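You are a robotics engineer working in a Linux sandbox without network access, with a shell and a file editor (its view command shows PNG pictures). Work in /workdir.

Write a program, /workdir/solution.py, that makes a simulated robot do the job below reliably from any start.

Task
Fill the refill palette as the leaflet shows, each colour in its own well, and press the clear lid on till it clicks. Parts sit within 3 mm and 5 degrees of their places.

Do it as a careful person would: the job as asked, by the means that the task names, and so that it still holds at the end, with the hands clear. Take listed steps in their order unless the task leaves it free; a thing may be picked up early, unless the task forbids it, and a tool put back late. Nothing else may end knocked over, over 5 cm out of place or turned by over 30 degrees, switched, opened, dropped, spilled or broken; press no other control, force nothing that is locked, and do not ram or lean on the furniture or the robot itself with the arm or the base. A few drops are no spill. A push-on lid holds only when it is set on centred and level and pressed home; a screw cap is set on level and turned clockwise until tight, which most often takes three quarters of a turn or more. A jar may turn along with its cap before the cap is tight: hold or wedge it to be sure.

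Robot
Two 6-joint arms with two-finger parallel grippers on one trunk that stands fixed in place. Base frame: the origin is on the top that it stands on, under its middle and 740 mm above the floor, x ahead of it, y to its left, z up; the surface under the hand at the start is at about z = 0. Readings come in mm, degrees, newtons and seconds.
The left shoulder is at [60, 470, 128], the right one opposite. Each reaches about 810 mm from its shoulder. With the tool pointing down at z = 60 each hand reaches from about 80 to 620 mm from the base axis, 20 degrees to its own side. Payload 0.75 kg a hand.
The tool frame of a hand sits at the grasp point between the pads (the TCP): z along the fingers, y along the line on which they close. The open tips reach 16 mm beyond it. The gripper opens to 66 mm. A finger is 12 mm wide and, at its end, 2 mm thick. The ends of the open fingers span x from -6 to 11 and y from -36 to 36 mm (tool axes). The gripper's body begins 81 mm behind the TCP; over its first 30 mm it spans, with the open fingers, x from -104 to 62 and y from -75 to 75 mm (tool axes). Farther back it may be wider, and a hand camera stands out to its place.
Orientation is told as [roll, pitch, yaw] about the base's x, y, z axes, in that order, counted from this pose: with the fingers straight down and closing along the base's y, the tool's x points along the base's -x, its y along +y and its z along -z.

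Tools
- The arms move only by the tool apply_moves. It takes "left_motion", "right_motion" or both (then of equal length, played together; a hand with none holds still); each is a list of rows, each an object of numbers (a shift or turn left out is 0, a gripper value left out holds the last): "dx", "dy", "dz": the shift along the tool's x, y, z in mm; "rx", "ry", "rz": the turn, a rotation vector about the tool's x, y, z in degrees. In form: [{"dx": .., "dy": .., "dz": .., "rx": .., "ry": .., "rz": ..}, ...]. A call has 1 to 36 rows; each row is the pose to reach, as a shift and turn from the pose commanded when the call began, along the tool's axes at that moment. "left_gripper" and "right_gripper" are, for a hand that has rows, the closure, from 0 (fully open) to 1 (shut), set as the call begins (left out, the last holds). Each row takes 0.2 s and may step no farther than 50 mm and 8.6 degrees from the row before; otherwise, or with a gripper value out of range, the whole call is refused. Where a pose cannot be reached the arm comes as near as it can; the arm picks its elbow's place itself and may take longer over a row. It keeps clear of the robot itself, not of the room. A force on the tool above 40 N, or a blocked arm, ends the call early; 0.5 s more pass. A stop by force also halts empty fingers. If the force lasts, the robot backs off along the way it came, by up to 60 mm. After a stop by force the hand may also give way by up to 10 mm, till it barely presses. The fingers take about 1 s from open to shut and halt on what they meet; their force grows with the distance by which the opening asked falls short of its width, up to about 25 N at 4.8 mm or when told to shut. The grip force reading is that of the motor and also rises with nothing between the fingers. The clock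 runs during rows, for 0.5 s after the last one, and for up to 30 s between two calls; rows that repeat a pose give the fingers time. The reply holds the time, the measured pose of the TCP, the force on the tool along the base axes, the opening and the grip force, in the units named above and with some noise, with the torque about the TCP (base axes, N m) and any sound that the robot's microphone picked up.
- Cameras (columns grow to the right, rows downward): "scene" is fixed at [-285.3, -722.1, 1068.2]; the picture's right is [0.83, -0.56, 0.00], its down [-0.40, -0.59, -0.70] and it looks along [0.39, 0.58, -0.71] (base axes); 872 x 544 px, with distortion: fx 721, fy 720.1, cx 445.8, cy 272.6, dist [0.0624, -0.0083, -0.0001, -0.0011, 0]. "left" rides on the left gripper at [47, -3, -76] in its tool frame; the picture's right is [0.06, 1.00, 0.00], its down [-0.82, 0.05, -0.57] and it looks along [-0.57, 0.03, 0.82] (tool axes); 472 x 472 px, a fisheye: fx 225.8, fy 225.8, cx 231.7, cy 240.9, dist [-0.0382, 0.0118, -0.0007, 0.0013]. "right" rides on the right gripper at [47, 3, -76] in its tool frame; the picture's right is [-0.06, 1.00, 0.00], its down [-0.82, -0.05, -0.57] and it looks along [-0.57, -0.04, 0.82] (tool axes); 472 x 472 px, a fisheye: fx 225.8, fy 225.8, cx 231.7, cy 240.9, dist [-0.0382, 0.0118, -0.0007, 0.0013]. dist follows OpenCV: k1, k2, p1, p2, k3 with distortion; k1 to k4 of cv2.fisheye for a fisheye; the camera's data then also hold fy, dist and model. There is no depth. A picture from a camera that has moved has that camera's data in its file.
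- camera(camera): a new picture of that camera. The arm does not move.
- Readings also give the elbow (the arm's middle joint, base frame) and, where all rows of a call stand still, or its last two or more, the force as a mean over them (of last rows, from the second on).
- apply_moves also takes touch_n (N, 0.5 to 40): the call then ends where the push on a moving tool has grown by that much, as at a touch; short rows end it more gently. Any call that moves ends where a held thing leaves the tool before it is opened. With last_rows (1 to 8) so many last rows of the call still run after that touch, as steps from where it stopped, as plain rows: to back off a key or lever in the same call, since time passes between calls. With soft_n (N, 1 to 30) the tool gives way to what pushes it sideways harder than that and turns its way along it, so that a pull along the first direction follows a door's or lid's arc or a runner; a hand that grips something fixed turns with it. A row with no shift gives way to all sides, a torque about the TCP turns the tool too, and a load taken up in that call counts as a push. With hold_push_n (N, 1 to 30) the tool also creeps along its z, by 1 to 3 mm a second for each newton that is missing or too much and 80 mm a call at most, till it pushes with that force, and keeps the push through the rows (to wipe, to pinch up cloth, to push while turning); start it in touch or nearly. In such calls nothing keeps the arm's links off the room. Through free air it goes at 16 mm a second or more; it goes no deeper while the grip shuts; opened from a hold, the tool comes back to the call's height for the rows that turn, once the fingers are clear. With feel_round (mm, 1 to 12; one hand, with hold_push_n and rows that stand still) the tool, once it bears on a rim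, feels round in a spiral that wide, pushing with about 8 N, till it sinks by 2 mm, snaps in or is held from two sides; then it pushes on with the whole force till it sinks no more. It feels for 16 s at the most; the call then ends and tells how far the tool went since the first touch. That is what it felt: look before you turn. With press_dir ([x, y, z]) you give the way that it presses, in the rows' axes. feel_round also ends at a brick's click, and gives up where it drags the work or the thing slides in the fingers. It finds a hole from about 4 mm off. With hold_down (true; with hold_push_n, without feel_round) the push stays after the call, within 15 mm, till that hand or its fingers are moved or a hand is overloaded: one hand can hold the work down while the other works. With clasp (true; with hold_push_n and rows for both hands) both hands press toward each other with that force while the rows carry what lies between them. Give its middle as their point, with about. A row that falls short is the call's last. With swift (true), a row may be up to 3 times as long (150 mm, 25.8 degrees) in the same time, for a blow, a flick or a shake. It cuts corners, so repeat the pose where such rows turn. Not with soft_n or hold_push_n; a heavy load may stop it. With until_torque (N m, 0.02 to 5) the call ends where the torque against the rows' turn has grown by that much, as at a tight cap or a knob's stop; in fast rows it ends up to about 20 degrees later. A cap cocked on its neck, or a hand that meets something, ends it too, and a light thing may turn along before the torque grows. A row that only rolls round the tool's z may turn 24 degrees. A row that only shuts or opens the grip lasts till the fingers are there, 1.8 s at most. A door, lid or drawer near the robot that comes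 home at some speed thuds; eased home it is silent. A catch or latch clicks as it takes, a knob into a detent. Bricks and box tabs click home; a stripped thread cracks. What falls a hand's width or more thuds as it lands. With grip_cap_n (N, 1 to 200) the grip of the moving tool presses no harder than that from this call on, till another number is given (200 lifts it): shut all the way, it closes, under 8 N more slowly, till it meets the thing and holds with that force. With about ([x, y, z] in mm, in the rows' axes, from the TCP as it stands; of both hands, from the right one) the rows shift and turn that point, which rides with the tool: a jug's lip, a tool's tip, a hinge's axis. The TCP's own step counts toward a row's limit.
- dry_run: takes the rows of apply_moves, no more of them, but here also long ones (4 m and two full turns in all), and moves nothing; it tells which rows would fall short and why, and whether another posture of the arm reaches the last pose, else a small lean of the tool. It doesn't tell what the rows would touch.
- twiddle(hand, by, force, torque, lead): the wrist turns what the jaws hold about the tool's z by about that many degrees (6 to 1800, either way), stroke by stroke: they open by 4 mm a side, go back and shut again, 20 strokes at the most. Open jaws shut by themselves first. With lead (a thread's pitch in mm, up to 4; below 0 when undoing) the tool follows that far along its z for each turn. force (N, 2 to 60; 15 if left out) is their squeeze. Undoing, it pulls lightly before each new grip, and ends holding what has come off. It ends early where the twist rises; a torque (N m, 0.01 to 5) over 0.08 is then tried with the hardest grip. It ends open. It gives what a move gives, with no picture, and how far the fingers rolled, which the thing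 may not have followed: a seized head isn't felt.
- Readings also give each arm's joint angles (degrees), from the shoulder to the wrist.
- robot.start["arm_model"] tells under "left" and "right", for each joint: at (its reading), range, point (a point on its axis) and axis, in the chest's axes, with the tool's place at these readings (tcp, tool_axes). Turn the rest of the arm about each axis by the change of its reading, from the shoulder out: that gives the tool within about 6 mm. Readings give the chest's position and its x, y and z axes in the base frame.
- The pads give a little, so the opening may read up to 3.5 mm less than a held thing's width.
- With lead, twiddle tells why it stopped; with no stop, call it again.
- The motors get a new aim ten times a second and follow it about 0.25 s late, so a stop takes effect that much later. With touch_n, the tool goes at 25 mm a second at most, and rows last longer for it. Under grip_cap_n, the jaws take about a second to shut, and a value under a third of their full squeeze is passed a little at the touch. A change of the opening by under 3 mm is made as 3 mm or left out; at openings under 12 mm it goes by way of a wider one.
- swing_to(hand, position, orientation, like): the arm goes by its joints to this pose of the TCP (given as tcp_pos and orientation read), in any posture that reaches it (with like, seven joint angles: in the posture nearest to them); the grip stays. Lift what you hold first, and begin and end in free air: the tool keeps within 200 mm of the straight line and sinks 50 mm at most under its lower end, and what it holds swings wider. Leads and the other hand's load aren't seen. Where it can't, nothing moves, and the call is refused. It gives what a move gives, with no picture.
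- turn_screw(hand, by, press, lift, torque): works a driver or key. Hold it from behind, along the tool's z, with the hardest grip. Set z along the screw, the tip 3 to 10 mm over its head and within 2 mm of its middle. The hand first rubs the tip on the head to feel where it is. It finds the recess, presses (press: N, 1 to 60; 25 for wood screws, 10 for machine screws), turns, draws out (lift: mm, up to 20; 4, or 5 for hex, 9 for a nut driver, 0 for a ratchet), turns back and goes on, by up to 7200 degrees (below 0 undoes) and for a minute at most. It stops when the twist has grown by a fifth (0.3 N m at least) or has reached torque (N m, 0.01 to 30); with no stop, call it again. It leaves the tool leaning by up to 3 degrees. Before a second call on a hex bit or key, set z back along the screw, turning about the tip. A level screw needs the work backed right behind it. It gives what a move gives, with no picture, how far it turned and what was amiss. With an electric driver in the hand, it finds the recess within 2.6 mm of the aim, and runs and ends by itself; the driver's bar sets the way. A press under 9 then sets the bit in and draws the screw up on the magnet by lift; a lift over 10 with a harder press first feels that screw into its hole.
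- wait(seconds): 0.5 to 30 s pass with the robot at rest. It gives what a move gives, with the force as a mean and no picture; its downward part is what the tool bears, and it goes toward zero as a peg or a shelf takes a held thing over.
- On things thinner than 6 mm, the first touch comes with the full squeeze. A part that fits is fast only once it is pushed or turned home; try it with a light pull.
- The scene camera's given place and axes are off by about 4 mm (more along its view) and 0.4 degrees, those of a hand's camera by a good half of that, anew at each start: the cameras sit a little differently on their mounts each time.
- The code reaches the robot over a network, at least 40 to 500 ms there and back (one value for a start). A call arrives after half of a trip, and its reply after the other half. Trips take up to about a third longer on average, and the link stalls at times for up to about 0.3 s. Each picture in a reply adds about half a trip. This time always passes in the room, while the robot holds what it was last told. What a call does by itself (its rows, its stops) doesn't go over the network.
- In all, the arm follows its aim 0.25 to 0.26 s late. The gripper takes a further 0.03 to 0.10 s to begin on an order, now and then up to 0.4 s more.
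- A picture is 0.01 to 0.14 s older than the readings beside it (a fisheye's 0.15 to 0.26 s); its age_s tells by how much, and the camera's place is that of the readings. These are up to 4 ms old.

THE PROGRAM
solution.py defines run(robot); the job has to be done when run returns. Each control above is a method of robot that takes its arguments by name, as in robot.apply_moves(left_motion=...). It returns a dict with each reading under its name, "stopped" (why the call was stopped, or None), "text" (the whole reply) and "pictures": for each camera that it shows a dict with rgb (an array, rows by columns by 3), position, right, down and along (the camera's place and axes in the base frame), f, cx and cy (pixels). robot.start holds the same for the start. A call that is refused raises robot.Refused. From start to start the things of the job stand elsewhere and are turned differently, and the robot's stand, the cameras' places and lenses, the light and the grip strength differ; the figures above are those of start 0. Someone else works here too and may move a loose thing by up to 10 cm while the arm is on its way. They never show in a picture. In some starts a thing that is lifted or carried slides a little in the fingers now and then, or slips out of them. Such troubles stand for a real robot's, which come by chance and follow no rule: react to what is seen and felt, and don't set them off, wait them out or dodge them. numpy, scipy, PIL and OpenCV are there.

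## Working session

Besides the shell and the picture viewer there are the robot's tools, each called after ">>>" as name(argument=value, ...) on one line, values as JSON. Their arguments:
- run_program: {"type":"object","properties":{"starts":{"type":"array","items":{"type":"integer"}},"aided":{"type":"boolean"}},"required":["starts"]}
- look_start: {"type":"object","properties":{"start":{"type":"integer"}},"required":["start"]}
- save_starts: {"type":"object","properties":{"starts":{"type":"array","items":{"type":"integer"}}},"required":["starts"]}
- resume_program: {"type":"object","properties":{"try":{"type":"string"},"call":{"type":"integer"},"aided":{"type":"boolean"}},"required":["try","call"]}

Start 0 reads:
time_s: 0.0
left_tcp_pos: [291.3, 299.9, 319.8]
left_orientation: [0.3, 0.6, 0.0]
left_force: [-0.7, 0.1, 0.2]
left_wrist_torque: [-0.02, 0.0, 0.01]
left_opening: 66.1
left_finger_force: 0.0
left_joint angles: [36.3, -10.8, 0.0, 84.2, 0.1, 107.3, 36.2]
left_elbow: [61.9, 469.1, 434.0]
right_tcp_pos: [352.4, -25.2, 208.3]
right_orientation: [-1.0, 0.6, 0.3]
right_force: [0.8, -0.7, -0.3]
right_wrist_torque: [0.02, 0.02, 0.0]
right_opening: 66.1
right_finger_force: 0.0
right_joint angles: [56.7, 48.4, 0.0, 16.9, 0.0, 115.9, 56.4]
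right_elbow: [205.1, -248.9, 283.0]
chest position: [0.1, 0.1, 128.0]
chest axes: [[1.0, 0.0004, 0.0], [-0.0004, 1.0, 0.0], [0.0, 0.0, 1.0]]
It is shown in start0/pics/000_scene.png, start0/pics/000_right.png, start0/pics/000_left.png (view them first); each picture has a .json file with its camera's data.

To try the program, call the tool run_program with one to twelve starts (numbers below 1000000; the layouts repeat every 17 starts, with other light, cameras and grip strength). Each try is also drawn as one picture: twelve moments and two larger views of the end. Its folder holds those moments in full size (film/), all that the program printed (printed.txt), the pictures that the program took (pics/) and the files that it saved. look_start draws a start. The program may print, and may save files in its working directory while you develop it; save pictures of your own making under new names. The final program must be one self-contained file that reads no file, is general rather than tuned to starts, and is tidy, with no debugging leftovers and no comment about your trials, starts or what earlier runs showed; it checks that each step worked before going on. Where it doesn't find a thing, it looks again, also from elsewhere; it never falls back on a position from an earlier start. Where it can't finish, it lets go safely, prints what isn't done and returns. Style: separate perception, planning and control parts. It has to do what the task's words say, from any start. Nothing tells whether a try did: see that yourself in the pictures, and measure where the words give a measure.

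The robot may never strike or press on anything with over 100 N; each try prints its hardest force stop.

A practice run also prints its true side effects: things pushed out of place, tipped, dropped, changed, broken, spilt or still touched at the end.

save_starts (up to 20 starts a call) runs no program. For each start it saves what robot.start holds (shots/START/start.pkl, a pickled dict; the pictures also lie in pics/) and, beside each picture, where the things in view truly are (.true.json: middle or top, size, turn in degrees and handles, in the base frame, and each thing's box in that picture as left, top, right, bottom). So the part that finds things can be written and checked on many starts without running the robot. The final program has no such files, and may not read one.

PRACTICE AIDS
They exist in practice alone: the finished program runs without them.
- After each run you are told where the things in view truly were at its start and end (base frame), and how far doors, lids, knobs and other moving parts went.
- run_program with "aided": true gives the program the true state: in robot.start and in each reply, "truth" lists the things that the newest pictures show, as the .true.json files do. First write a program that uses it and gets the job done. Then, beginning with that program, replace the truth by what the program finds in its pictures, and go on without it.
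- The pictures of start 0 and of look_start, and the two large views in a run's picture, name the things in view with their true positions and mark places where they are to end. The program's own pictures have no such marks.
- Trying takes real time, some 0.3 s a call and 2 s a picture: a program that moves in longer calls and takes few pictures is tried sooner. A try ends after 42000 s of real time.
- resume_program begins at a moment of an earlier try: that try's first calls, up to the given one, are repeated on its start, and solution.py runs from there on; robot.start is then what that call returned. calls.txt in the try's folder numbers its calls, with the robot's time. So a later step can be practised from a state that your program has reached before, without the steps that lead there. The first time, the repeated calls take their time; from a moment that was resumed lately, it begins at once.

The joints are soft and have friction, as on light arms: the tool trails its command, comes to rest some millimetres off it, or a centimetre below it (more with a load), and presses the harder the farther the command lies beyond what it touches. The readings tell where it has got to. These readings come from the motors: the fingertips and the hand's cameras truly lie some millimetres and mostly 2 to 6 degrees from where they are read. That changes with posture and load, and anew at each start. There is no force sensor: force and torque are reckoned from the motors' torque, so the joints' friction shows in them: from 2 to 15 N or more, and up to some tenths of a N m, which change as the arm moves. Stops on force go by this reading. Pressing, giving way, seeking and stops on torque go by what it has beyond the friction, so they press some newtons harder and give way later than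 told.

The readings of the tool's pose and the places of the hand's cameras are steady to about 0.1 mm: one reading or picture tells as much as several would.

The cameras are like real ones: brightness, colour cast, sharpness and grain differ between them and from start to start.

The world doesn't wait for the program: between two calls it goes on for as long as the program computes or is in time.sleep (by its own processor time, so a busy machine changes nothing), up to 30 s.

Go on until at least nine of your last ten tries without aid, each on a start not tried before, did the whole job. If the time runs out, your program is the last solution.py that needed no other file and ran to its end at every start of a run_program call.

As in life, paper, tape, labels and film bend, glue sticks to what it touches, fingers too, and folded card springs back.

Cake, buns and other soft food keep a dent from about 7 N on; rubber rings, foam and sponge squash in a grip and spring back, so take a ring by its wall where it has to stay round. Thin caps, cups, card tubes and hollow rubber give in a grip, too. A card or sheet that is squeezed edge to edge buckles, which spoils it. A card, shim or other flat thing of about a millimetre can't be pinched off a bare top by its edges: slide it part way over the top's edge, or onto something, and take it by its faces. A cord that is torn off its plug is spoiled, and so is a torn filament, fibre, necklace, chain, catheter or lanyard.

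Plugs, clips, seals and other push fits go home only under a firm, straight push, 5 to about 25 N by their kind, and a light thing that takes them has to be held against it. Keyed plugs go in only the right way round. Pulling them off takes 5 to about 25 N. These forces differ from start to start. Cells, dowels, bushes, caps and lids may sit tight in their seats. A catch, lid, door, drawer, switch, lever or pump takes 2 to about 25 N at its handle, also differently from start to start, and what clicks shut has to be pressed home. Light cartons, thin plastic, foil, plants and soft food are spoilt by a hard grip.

```bash
cd /workdir; ls -laR . | head -50; cat start0/pics/*.json; nproc; python3 -c "import cv2, scipy, numpy; print(cv2.__version__, scipy.__version__, numpy.__version__)"
```

```text
.:
total 16
drwxr-xr-x  4 agent agent 4096 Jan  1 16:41 .
drwxr-xr-x 22 root  root  4096 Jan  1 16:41 ..
drwxr-xr-x  2 agent agent 4096 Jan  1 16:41 pics
drwxr-xr-x  3 agent agent 4096 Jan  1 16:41 start0

./pics:
total 8
drwxr-xr-x 2 agent agent 4096 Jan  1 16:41 .
drwxr-xr-x 4 agent agent 4096 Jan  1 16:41 ..

./start0:
total 12
drwxr-xr-x 3 agent agent 4096 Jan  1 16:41 .
drwxr-xr-x 4 agent agent 4096 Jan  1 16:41 ..
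drwxr-xr-x 2 agent agent 4096 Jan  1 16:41 pics

./start0/pics:
total 1360
drwxr-xr-x 2 agent agent   4096 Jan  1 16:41 .
drwxr-xr-x 3 agent agent   4096 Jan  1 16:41 ..
-rw-r--r-- 1 agent agent    272 Jan  1  1970 000_left.json
-rw-r--r-- 1 agent agent 331100 Jan  1  1970 000_left.png
-rw-r--r-- 1 agent agent    272 Jan  1  1970 000_right.json
-rw-r--r-- 1 agent agent 299053 Jan  1  1970 000_right.png
-rw-r--r-- 1 agent agent    277 Jan  1  1970 000_scene.json
-rw-r--r-- 1 agent agent 733466 Jan  1  1970 000_scene.png
{"position": [244.5, 296.7, 394.5], "right": [-0.0583, 0.9982, 0.0079], "down": [0.8225, 0.0436, 0.5671], "along": [0.5657, 0.0396, -0.8236], "f": 225.8, "cx": 231.7, "cy": 240.9, "fy": 225.8, "dist": [-0.0382, 0.0118, -0.0007, 0.0013], "model": "fisheye", "age_s": 0.231}{"position": [305.9, -21.4, 284.1], "right": [0.0554, 0.9983, -0.017], "down": [0.8226, -0.036, 0.5675], "along": [0.5659, -0.0453, -0.8232], "f": 225.8, "cx": 231.7, "cy": 240.9, "fy": 225.8, "dist": [-0.0382, 0.0118, -0.0007, 0.0013], "model": "fisheye", "age_s": 0.187}{"position": [-285.3, -722.1, 1068.2], "right": [0.8299, -0.5579, 0.0], "down": [-0.3961, -0.5891, -0.7043], "along": [0.393, 0.5845, -0.7099], "f": 721.0, "cx": 445.8, "cy": 272.6, "fy": 720.1, "dist": [0.0624, -0.0083, -0.0001, -0.0011, 0], "model": "radial", "age_s": 0.107}2
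4.12.0 1.16.1 2.3.5
```

View /workdir/start0/pics/000_scene.png

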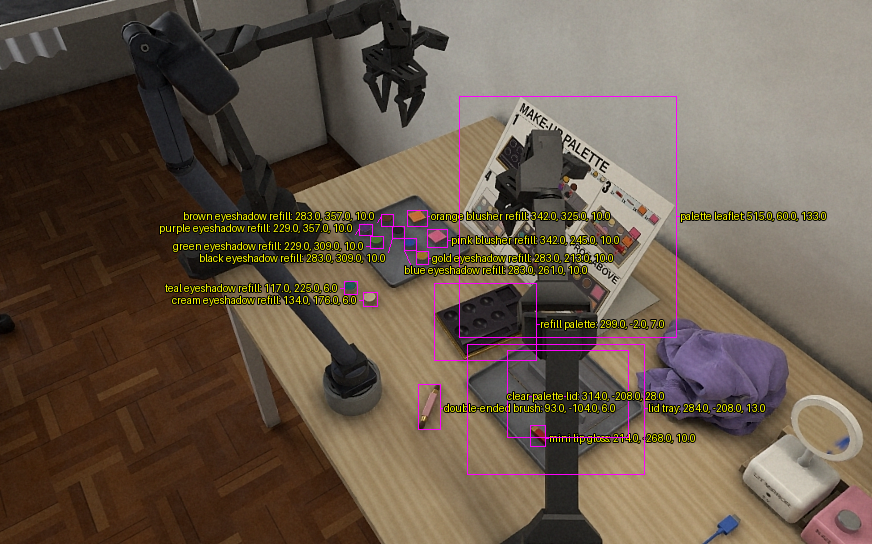

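View /workdir/start0/pics/000_right.png

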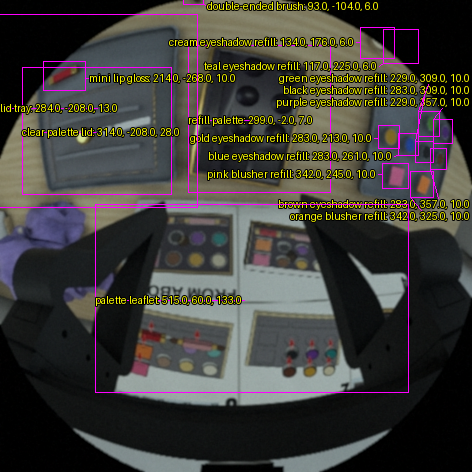

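View /workdir/start0/pics/000_left.png

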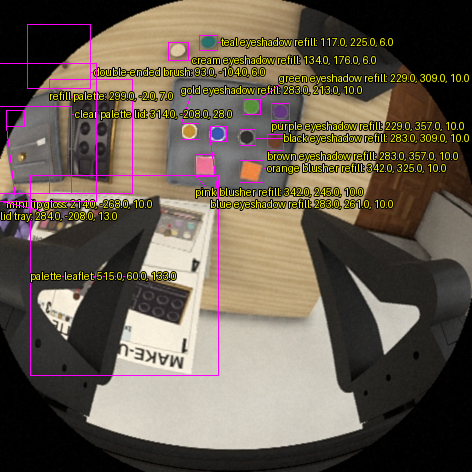

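>>> save_starts(starts=[0,1,2,3,4,5,6,7,8,9,10,11,12,13,14,15,16])

```text
shots/0: start.pkl, pics/000_scene.true.json, pics/000_right.true.json, pics/000_left.true.json
shots/1: start.pkl, pics/000_scene.true.json, pics/000_right.true.json, pics/000_left.true.json
shots/2: start.pkl, pics/000_scene.true.json, pics/000_right.true.json, pics/000_left.true.json
shots/3: start.pkl, pics/000_scene.true.json, pics/000_right.true.json, pics/000_left.true.json
shots/4: start.pkl, pics/000_scene.true.json, pics/000_right.true.json, pics/000_left.true.json
shots/5: start.pkl, pics/000_scene.true.json, pics/000_right.true.json, pics/000_left.true.json
shots/6: start.pkl, pics/000_scene.true.json, pics/000_right.true.json, pics/000_left.true.json
shots/7: start.pkl, pics/000_scene.true.json, pics/000_right.true.json, pics/000_left.true.json
shots/8: start.pkl, pics/000_scene.true.json, pics/000_right.true.json, pics/000_left.true.json
shots/9: start.pkl, pics/000_scene.true.json, pics/000_right.true.json, pics/000_left.true.json
shots/10: start.pkl, pics/000_scene.true.json, pics/000_right.true.json, pics/000_left.true.json
shots/11: start.pkl, pics/000_scene.true.json, pics/000_right.true.json, pics/000_left.true.json
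shots/12: start.pkl, pics/000_scene.true.json, pics/000_right.true.json, pics/000_left.true.json
shots/13: start.pkl, pics/000_scene.true.json, pics/000_right.true.json, pics/000_left.true.json
shots/14: start.pkl, pics/000_scene.true.json, pics/000_right.true.json, pics/000_left.true.json
shots/15: start.pkl, pics/000_scene.true.json, pics/000_right.true.json, pics/000_left.true.json
shots/16: start.pkl, pics/000_scene.true.json, pics/000_right.true.json, pics/000_left.true.json
```

>>> look_start(start=1)

```text
time_s: 0.0
left_tcp_pos: [340.9, 412.5, 282.6]
left_orientation: [0.3, 0.7, 0.0]
left_force: [0.3, 0.6, -0.3]
left_wrist_torque: [-0.02, 0.01, 0.03]
left_opening: 66.0
left_finger_force: 0.0
left_joint angles: [11.7, -12.4, 0.0, 93.1, -0.1, 100.1, 11.6]
left_elbow: [54.1, 470.9, 433.8]
right_tcp_pos: [289.1, 2.5, 211.3]
right_orientation: [-0.9, 0.5, 0.1]
right_force: [0.3, 1.0, 0.8]
right_wrist_torque: [-0.04, 0.0, -0.01]
right_opening: 66.0
right_finger_force: 0.0
right_joint angles: [64.1, 42.5, 0.0, 27.7, 0.1, 110.9, 63.9]
right_elbow: [168.1, -248.1, 308.9]
chest position: [-0.2, -0.0, 127.8]
chest axes: [[1.0, 0.0, 0.0], [0.0, 1.0, 0.0], [0.0, 0.0, 1.0]]
pictures: runs/002_start1/pics/000_scene.png, runs/002_start1/pics/000_right.png, runs/002_start1/pics/000_left.png
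```

```bash
cd /workdir; ls -R shots/0; cat shots/0/pics/000_scene.true.json; python3 -c "
import pickle
d=pickle.load(open('shots/0/start.pkl','rb'))
for k,v in d.items():
    if k!='pictures': print(k,':',v)
for k,v in d['pictures'].items():
    print(k,{a:(b if a!='rgb' else b.shape) for a,b in v.items()})
"
```

```text
shots/0:
pics
start.pkl

shots/0/pics:
000_left.json
000_left.png
000_left.true.json
000_right.json
000_right.png
000_right.true.json
000_scene.json
000_scene.png
000_scene.true.json
{"time_s": 0.0, "things": [{"name": "refill palette", "centre": [299.0, -2.0, 7.0], "size": [180.0, 126.0, 14.0], "yaw": -6.0, "tilt": 0, "foot_top_z": [0.0, 14.0], "box": [434, 283, 536, 360]}, {"name": "cream eyeshadow refill", "centre": [134.0, 176.0, 6.0], "size": [26.0, 26.0, 13.0], "yaw": 171.0, "tilt": 0, "foot_top_z": [0.0, 13.0], "box": [363, 292, 377, 306]}, {"name": "gold eyeshadow refill", "centre": [283.0, 213.0, 10.0], "size": [26.0, 26.0, 13.0], "yaw": -90.0, "tilt": 0, "foot_top_z": [4.0, 17.0], "box": [416, 251, 428, 264]}, {"name": "brown eyeshadow refill", "centre": [283.0, 357.0, 10.0], "size": [26.0, 26.0, 13.0], "yaw": -90.0, "tilt": 0, "foot_top_z": [4.0, 17.0], "box": [381, 214, 393, 226]}, {"name": "teal eyeshadow refill", "centre": [117.0, 225.0, 6.0], "size": [26.0, 26.0, 13.0], "yaw": 18.0, "tilt": 0, "foot_top_z": [0.0, 13.0], "box": [344, 281, 357, 294]}, {"name": "purple eyeshadow refill", "centre": [229.0, 357.0, 10.0], "size": [26.0, 26.0, 13.0], "yaw": -90.0, "tilt": 0, "foot_top_z": [4.0, 17.0], "box": [359, 224, 372, 235]}, {"name": "black eyeshadow refill", "centre": [283.0, 309.0, 10.0], "size": [26.0, 26.0, 13.0], "yaw": -90.0, "tilt": 0, "foot_top_z": [4.0, 17.0], "box": [392, 226, 404, 238]}, {"name": "pink blusher refill", "centre":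 [342.0, 245.0, 10.0], "size": [32.0, 32.0, 13.0], "yaw": -86.0, "tilt": 0, "foot_top_z": [4.0, 17.0], "box": [427, 229, 447, 247]}, {"name": "orange blusher refill", "centre": [342.0, 325.0, 10.0], "size": [32.0, 32.0, 13.0], "yaw": -95.0, "tilt": 0, "foot_top_z": [4.0, 17.0], "box": [407, 210, 427, 226]}, {"name": "double-ended brush", "centre": [93.0, -104.0, 6.0], "size": [96.0, 12.0, 12.0], "yaw": 38.0, "tilt": 0, "foot_top_z": [0.0, 12.0], "box": [418, 384, 440, 429]}, {"name": "mini lip gloss", "centre": [214.0, -268.0, 10.0], "size": [54.0, 12.0, 12.0], "yaw": -84.0, "tilt": 0, "foot_top_z": [4.0, 16.0], "box": [530, 425, 545, 446]}, {"name": "clear palette lid", "centre": [314.0, -208.0, 28.0], "size": [178.0, 124.0, 39.0], "yaw": -89.0, "tilt": 0, "foot_top_z": [8.0, 47.0], "box": [507, 350, 628, 437]}, {"name": "palette leaflet", "centre": [515.0, 60.0, 133.0], "size": [420.0, 193.0, 265.0], "yaw": -90.0, "tilt": 0, "foot_top_z": [0.0, 265.0], "box": [459, 96, 676, 337]}, {"name": "lid tray", "centre": [284.0, -208.0, 13.0], "size": [230.0, 220.0, 25.0], "yaw": -89.0, "tilt": 0, "foot_top_z": [0.0, 25.0], "box": [467, 344, 644, 474]}, {"name": "blue eyeshadow refill", "centre": [283.0, 261.0, 10.0], "size": [26.0, 26.0, 13.0], "yaw": -90.0, "tilt": 0, "foot_top_z": [4.0, 17.0], "box": [404, 238, 416, 250]}, {"name": "green eyeshadow refill", "centre": [229.0, 309.0, 10.0], "size": [26.0, 26.0, 13.0], "yaw": -90.0, "tilt": 0, "foot_top_z": [4.0, 17.0], "box": [370, 236, 383, 248]}]}stopped : None
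text : time_s: 0.0
left_tcp_pos: [291.3, 299.9, 319.8]
left_orientation: [0.3, 0.6, 0.0]
left_force: [-0.7, 0.1, 0.2]
left_wrist_torque: [-0.02, 0.0, 0.01]
left_opening: 66.1
left_finger_force: 0.0
left_joint angles: [36.3, -10.8, 0.0, 84.2, 0.1, 107.3, 36.2]
left_elbow: [61.9, 469.1, 434.0]
right_tcp_pos: [352.4, -25.2, 208.3]
right_orientation: [-1.0, 0.6, 0.3]
right_force: [0.8, -0.7, -0.3]
right_wrist_torque: [0.02, 0.02, 0.0]
right_opening: 66.1
right_finger_force: 0.0
right_joint angles: [56.7, 48.4, 0.0, 16.9, 0.0, 115.9, 56.4]
right_elbow: [205.1, -248.9, 283.0]
chest position: [0.1, 0.1, 128.0]
chest axes: [[1.0, 0.0004, 0.0], [-0.0004, 1.0, 0.0], [0.0, 0.0, 1.0]]
time_s : 0.0
left_tcp_pos : [291.3, 299.9, 319.8]
left_orientation : [0.3, 0.6, 0.0]
left_force : [-0.7, 0.1, 0.2]
left_wrist_torque : [-0.02, 0.0, 0.01]
left_opening : 66.1
left_finger_force : 0.0
left_joint angles : [36.3, -10.8, 0.0, 84.2, 0.1, 107.3, 36.2]
left_elbow : [61.9, 469.1, 434.0]
right_tcp_pos : [352.4, -25.2, 208.3]
right_orientation : [-1.0, 0.6, 0.3]
right_force : [0.8, -0.7, -0.3]
right_wrist_torque : [0.02, 0.02, 0.0]
right_opening : 66.1
right_finger_force : 0.0
right_joint angles : [56.7, 48.4, 0.0, 16.9, 0.0, 115.9, 56.4]
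right_elbow : [205.1, -248.9, 283.0]
chest position : [0.1, 0.1, 128.0]
chest axes : [[1.0, 0.0004, 0.0], [-0.0004, 1.0, 0.0], [0.0, 0.0, 1.0]]
arm_model : {'left': {'at': [36.25, -10.8, 0.0, 84.23, 0.14, 107.28, 36.18], 'range': [[-175.0, 175.0], [-104.0, 70.0], [0.0, 0.0], [2.0, 178.0], [-175.0, 175.0], [-105.0, 126.0], [-175.0, 175.0]], 'point': [[60.0, 470.0, -48.0], [60.0, 470.0, 0.0], [60.0, 470.0, 0.0], [61.8, 468.6, 305.9], [216.4, 355.3, 362.9], [293.7, 298.6, 391.4], [292.5, 299.2, 286.7]], 'axis': [[0.0, 0.0, -1.0], [0.5913, 0.8064, 0.0], [0.0, 0.0, 0.0], [0.5913, 0.8064, 0.0], [-0.7729, 0.5668, -0.2852], [0.5919, 0.806, -0.0024], [0.0114, -0.0055, 0.9999]], 'slides': [False, False, False, False, False, False, False], 'tcp': [291.5, 299.7, 191.7], 'tool_axes': [[-0.9999, 0.0012, 0.0107], [0.0013, 1.0, 0.0054], [-0.0107, 0.0055, -0.9999]]}, 'right': {'at': [56.69, 48.4, 0.0, 16.9, -0.03, 115.93, 56.39], 'range': [[-175.0, 175.0], [-104.0, 70.0], [0.0, 0.0], [2.0, 178.0], [-175.0, 175.0], [-105.0, 126.0], [-175.0, 175.0]], 'point': [[60.0, -470.0, -48.0], [60.0, -470.0, 0.0], [60.0, -470.0, 0.0], [204.9, -249.5, 154.7], [304.7, -97.6, 238.3], [354.6, -21.7, 280.0], [353.4, -23.6, 175.3]], 'axis': [[0.0, 0.0, 1.0], [-0.8358, 0.5491, 0.0], [0.0, 0.0, 0.0], [-0.8358, 0.5491, 0.0], [0.4989, 0.7593, 0.4179], [-0.8356, 0.5493, -0.0005], [-0.0114, -0.0182, -0.9998]], 'slides': [False, False, False, False, False, False, False], 'tcp': [352.3, -25.3, 80.3], 'tool_axes': [[-0.9999, -0.0042, 0.0107], [-0.0044, 0.9998, -0.0182], [-0.0106, -0.0182, -0.9998]]}}
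scene {'position': array([-285.3, -722.1, 1068.2]), 'right': array([ 0.8299, -0.5579,  0.    ]), 'down': array([-0.3961, -0.5891, -0.7043]), 'along': array([ 0.393 ,  0.5845, -0.7099]), 'f': 721.0, 'cx': 445.8, 'cy': 272.6, 'fy': 720.1, 'dist': array([ 0.0624, -0.0083, -0.0001, -0.0011,  0.    ]), 'model': 'radial', 'age_s': 0.107, 'rgb': (544, 872, 3)}
right {'position': array([305.9, -21.4, 284.1]), 'right': array([ 0.0554,  0.9983, -0.017 ]), 'down': array([ 0.8226, -0.036 ,  0.5675]), 'along': array([ 0.5659, -0.0453, -0.8232]), 'f': 225.8, 'cx': 231.7, 'cy': 240.9, 'fy': 225.8, 'dist': array([-0.0382,  0.0118, -0.0007,  0.0013]), 'model': 'fisheye', 'age_s': 0.187, 'rgb': (472, 472, 3)}
left {'position': array([244.5, 296.7, 394.5]), 'right': array([-0.0583,  0.9982,  0.0079]), 'down': array([0.8225, 0.0436, 0.5671]), 'along': array([ 0.5657,  0.0396, -0.8236]), 'f': 225.8, 'cx': 231.7, 'cy': 240.9, 'fy': 225.8, 'dist': array([-0.0382,  0.0118, -0.0007,  0.0013]), 'model': 'fisheye', 'age_s': 0.231, 'rgb': (472, 472, 3)}
```

```bash
cd /workdir; mkdir -p tmp; python3 -c "
import cv2, numpy as np
for g,rng in enumerate([range(0,6),range(6,12),range(12,17)]):
    ims=[cv2.imread(f'shots/{i}/pics/000_scene.png') for i in rng]
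    for im,i in zip(ims,rng): cv2.putText(im,str(i),(10,30),0,1,(0,255,255),2)
    while len(ims)<6: ims.append(ims[0]*0)
    cv2.imwrite(f'tmp/sheet{g}.png',np.vstack([np.hstack(ims[j:j+2]) for j in (0,2,4)]))
"
```

```text
(no output)
```

View /workdir/tmp/sheet0.png

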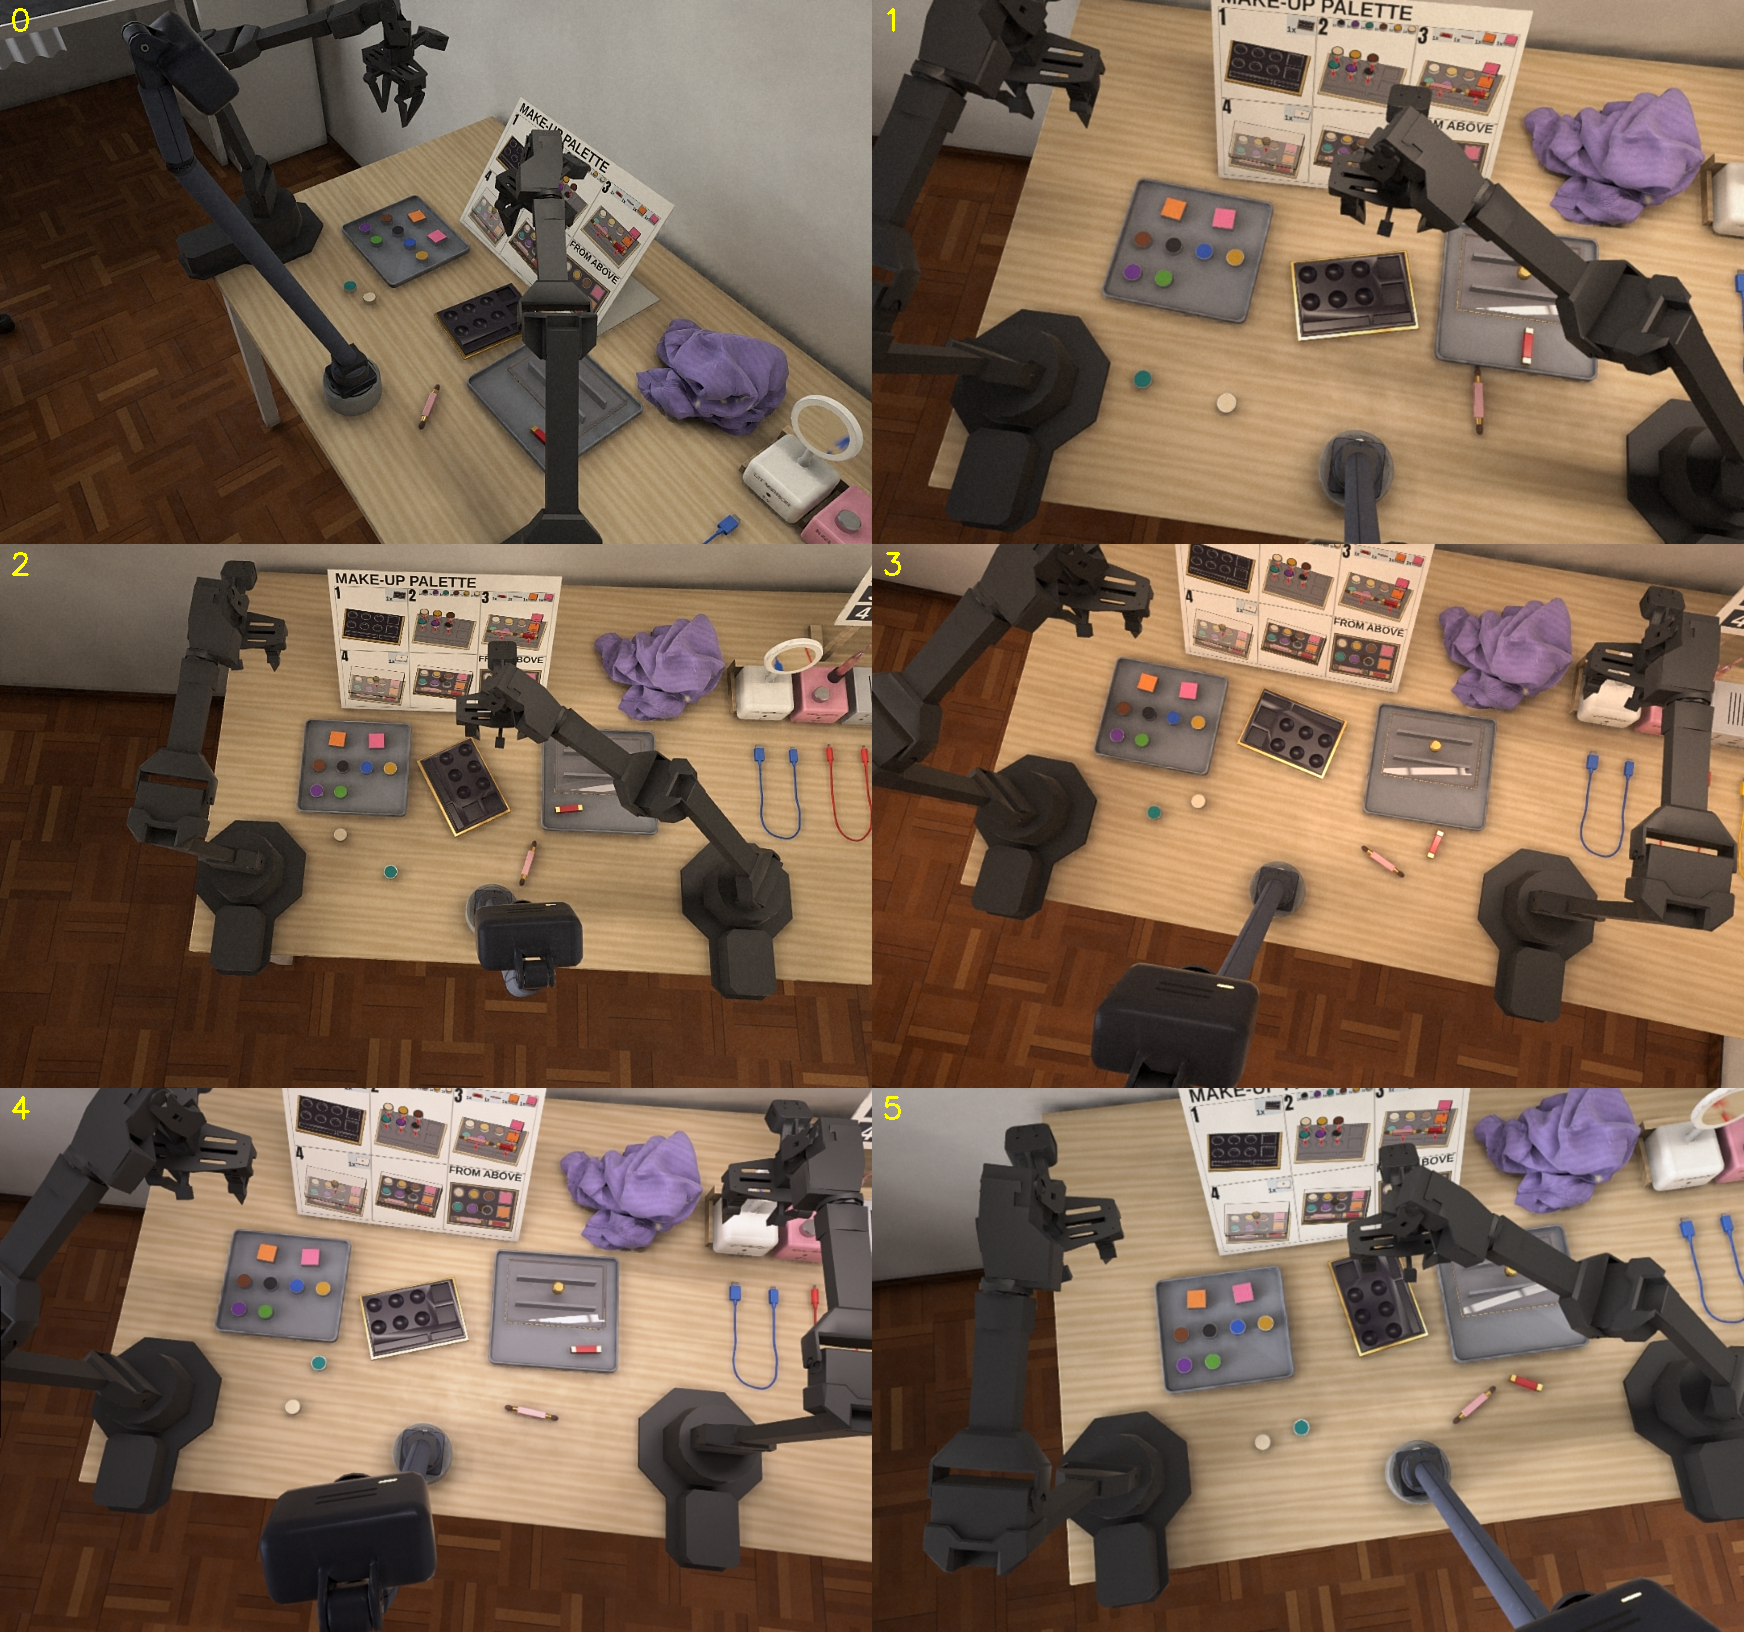

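View /workdir/tmp/sheet1.png

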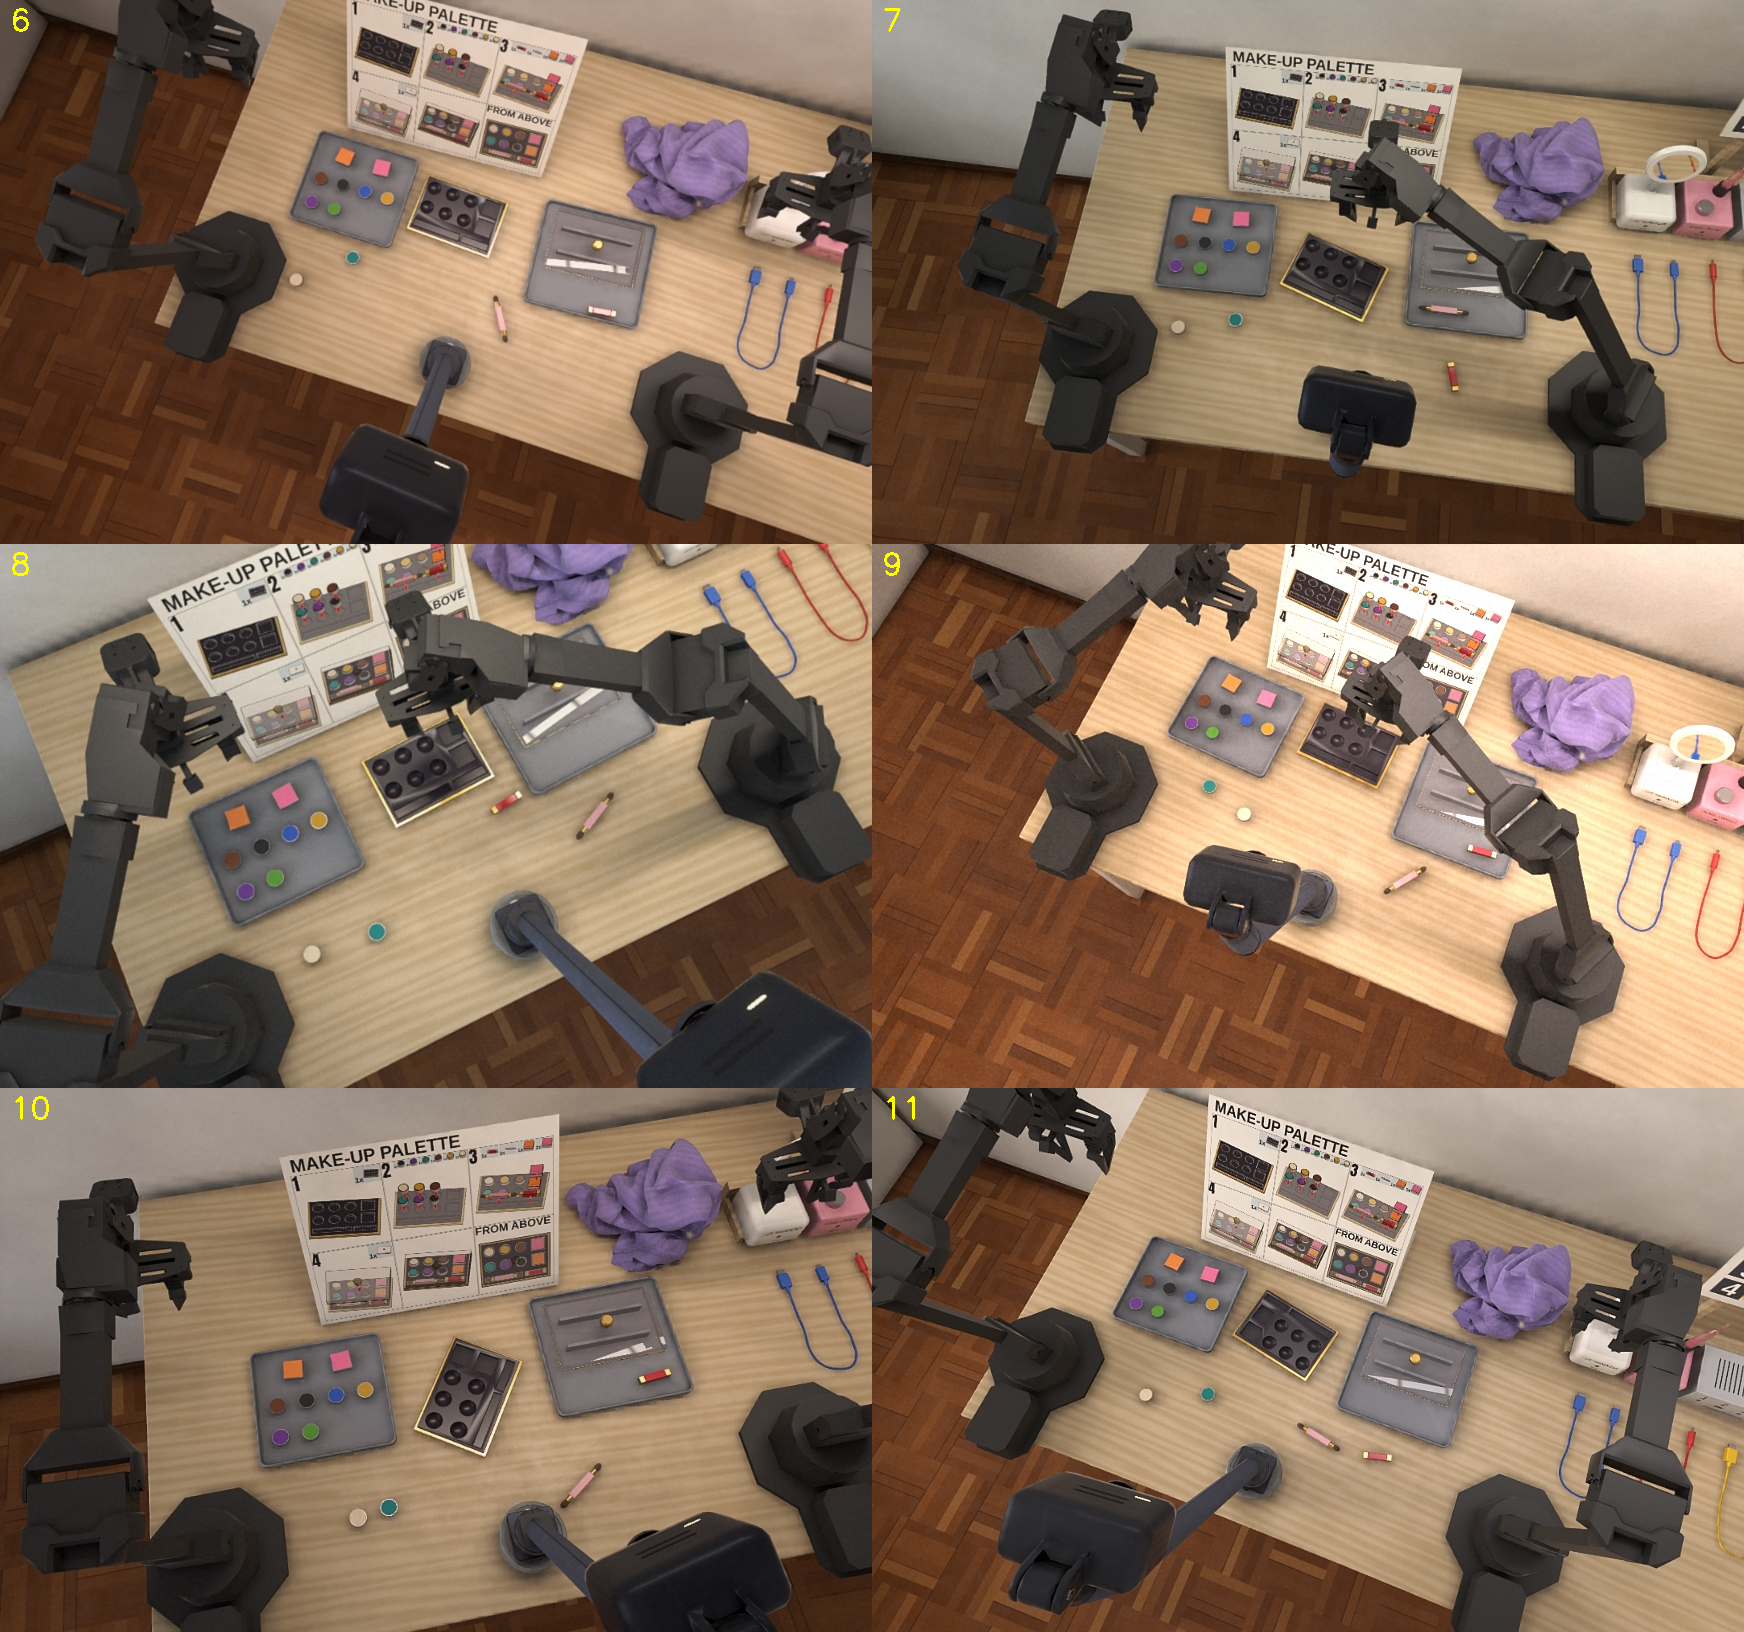

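View /workdir/tmp/sheet2.png

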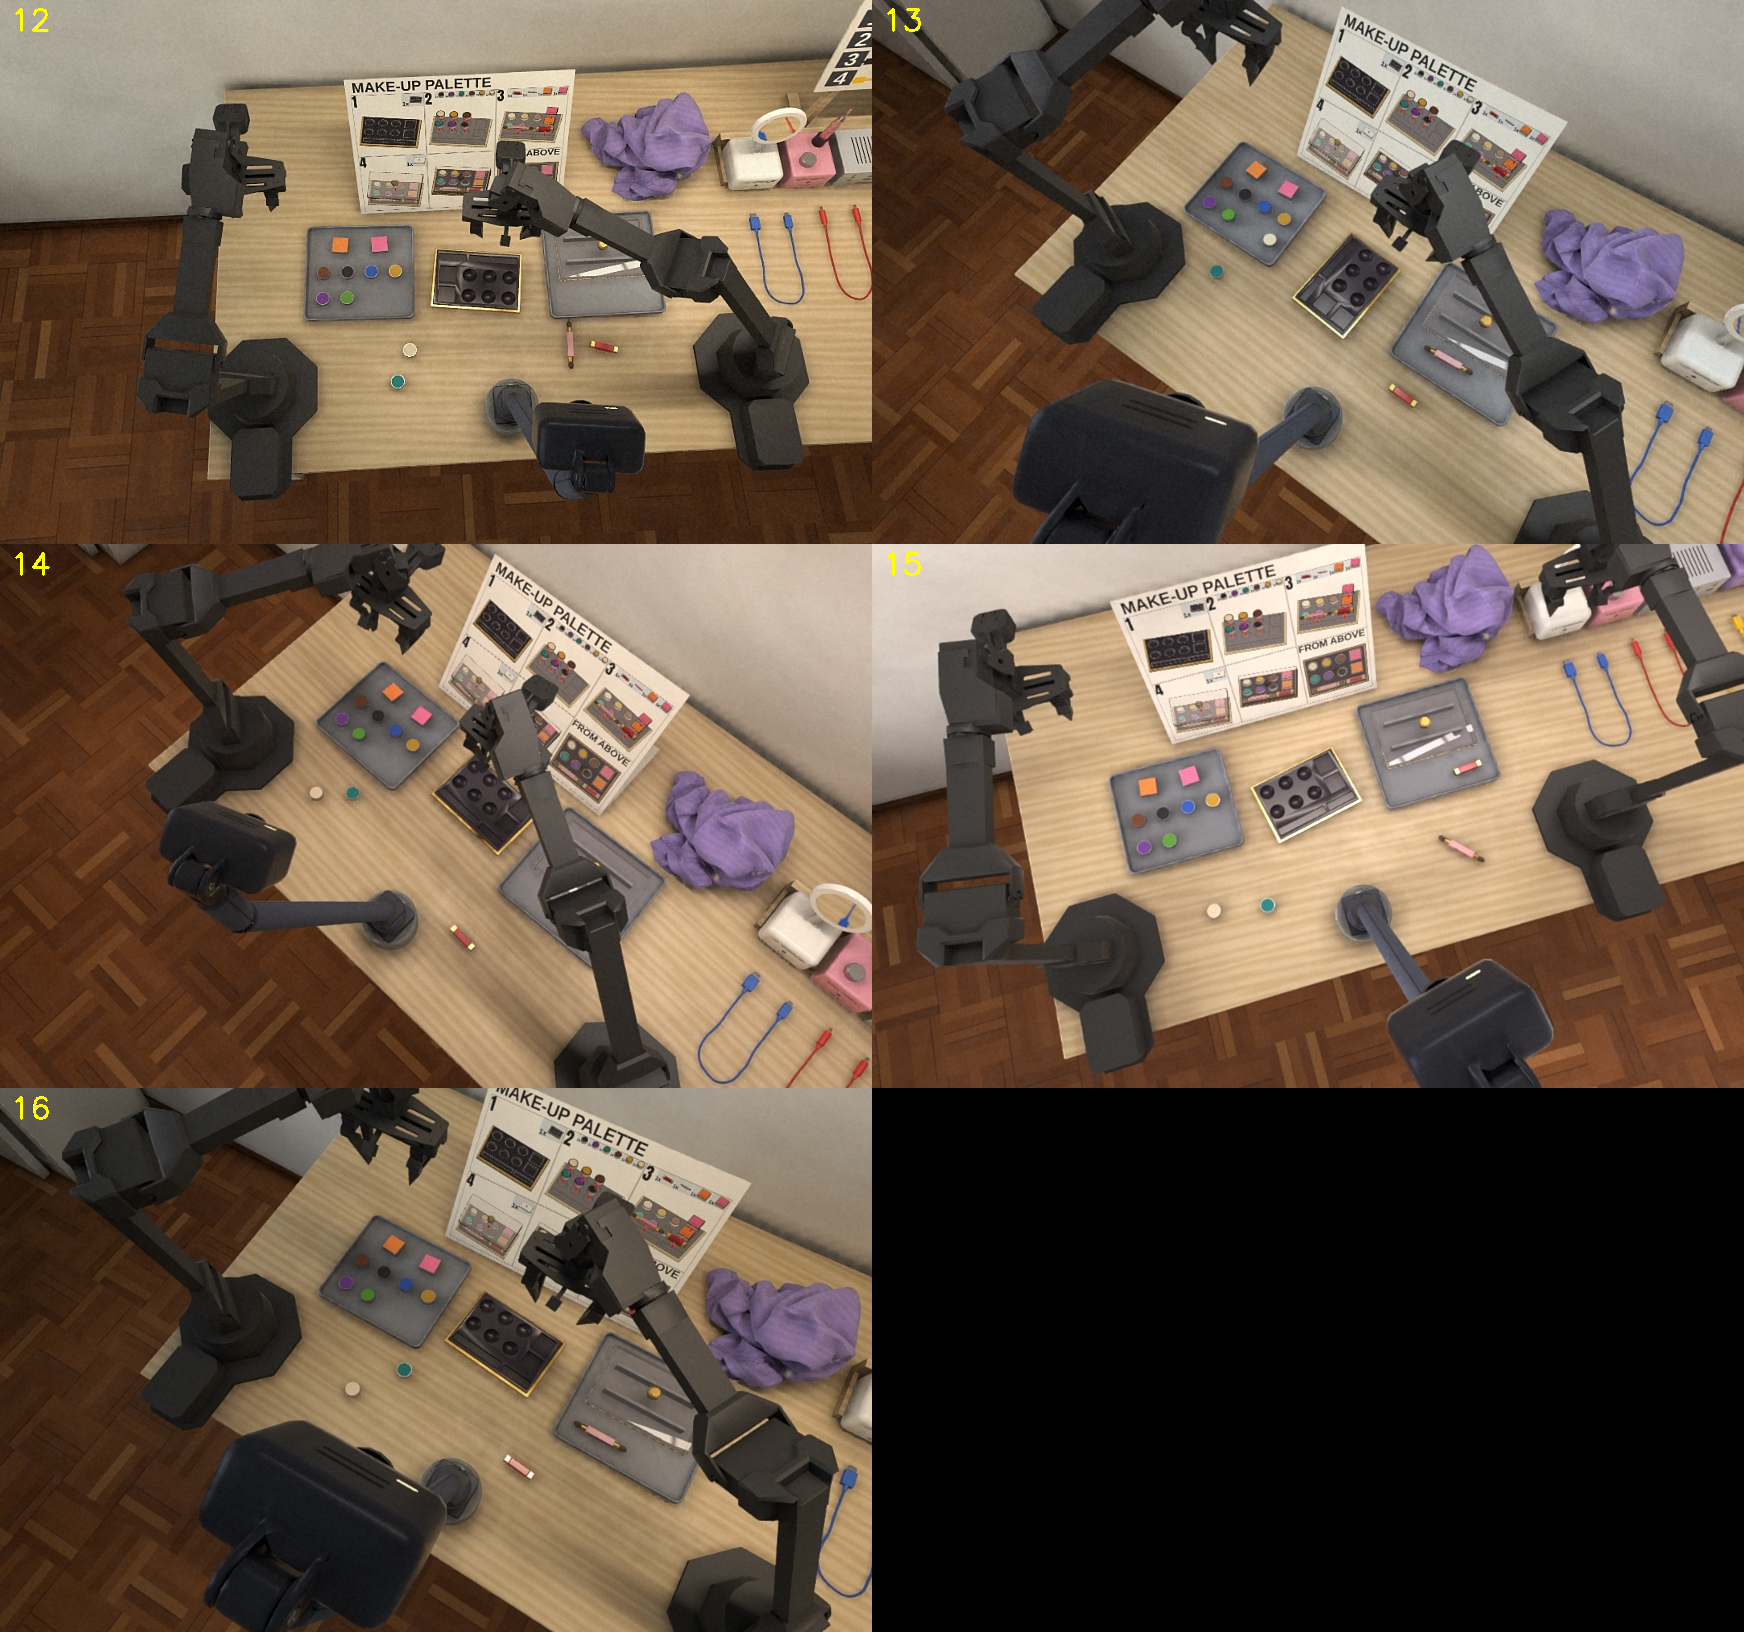

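```bash
cd /workdir; python3 -c "
import json,pickle
for i in range(17):
    T={}
    for c in ('scene','left','right'):
        for t in json.load(open(f'shots/{i}/pics/000_{c}.true.json'))['things']: T[t['name']]=t
    d=pickle.load(open(f'shots/{i}/start.pkl','rb'))
    print('==',i,d['left_tcp_pos'],d['right_tcp_pos'], d['pictures']['scene']['position'], d['chest position'])
    print('; '.join('%s %d,%d,%d y%d'%(n.replace(' eyeshadow refill','').replace(' refill',''),*t['centre'],t['yaw']) for n,t in sorted(T.items())))
"
```

```text
== 0 [291.3, 299.9, 319.8] [352.4, -25.2, 208.3] [-285.3 -722.1 1068.2] [0.1, 0.1, 128.0]
black 283,309,10 y-90; blue 283,261,10 y-90; brown 283,357,10 y-90; clear palette lid 314,-208,28 y-89; cream 134,176,6 y171; double-ended brush 93,-104,6 y38; gold 283,213,10 y-90; green 229,309,10 y-90; lid tray 284,-208,13 y-89; mini lip gloss 214,-268,10 y-84; orange blusher 342,325,10 y-95; palette leaflet 515,60,133 y-90; pink blusher 342,245,10 y-86; purple 229,357,10 y-90; refill palette 299,-2,7 y-6; teal 117,225,6 y18
== 1 [340.9, 412.5, 282.6] [289.1, 2.5, 211.3] [ -90.5   39.8 1039.9] [-0.2, -0.0, 127.8]
black 289,313,10 y-94; brown 293,361,10 y-94; clear palette lid 310,-210,28 y-90; cream 66,191,6 y16; double-ended brush 121,-162,6 y6; gold 283,217,10 y-94; green 236,317,10 y-94; lid tray 280,-210,13 y-90; mini lip gloss 208,-226,10 y-3; orange blusher 349,325,10 y-99; palette leaflet 520,62,133 y-88; pink blusher 344,245,10 y-90; purple 239,364,10 y-94; refill palette 252,33,7 y-76; refill tray 290,289,7 y-94; teal 83,315,6 y-10
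== 2 [371.9, 435.2, 275.7] [289.1, 7.5, 211.4] [-208.5   80.5 1391.4] [0.0, -0.0, 128.0]
black 283,309,10 y-90; blue 283,261,10 y-90; brown 283,357,10 y-90; clear palette lid 310,-210,28 y-90; cream 141,303,6 y-16; double-ended brush 102,-70,6 y-16; gold 283,213,10 y-90; lid tray 280,-210,13 y-90; mini lip gloss 215,-149,10 y-82; orange blusher 342,325,10 y-95; palette leaflet 514,115,133 y-89; pink blusher 342,245,10 y-86; purple 229,357,10 y-90; refill palette 256,63,7 y-152; refill tray 285,285,7 y-90; teal 71,199,6 y121
== 3 [308.5, 282.5, 322.8] [395.2, -469.6, 203.1] [ -31.8  -80.6 1116.3] [0.1, 0.1, 127.9]Traceback (most recent call last):
  File "<string>", line 9, in <module>
    print('; '.join('%s %d,%d,%d y%d'%(n.replace(' eyeshadow refill','').replace(' refill',''),*t['centre'],t['yaw']) for n,t in sorted(T.items())))
          ~~~~~~~~~^^^^^^^^^^^^^^^^^^^^^^^^^^^^^^^^^^^^^^^^^^^^^^^^^^^^^^^^^^^^^^^^^^^^^^^^^^^^^^^^^^^^^^^^^^^^^^^^^^^^^^^^^^^^^^^^^^^^^^^^^^^^^^^^
  File "<string>", line 9, in <genexpr>
    print('; '.join('%s %d,%d,%d y%d'%(n.replace(' eyeshadow refill','').replace(' refill',''),*t['centre'],t['yaw']) for n,t in sorted(T.items())))
                                                                                                            ~^^^^^^^
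KeyError: 'yaw'
```

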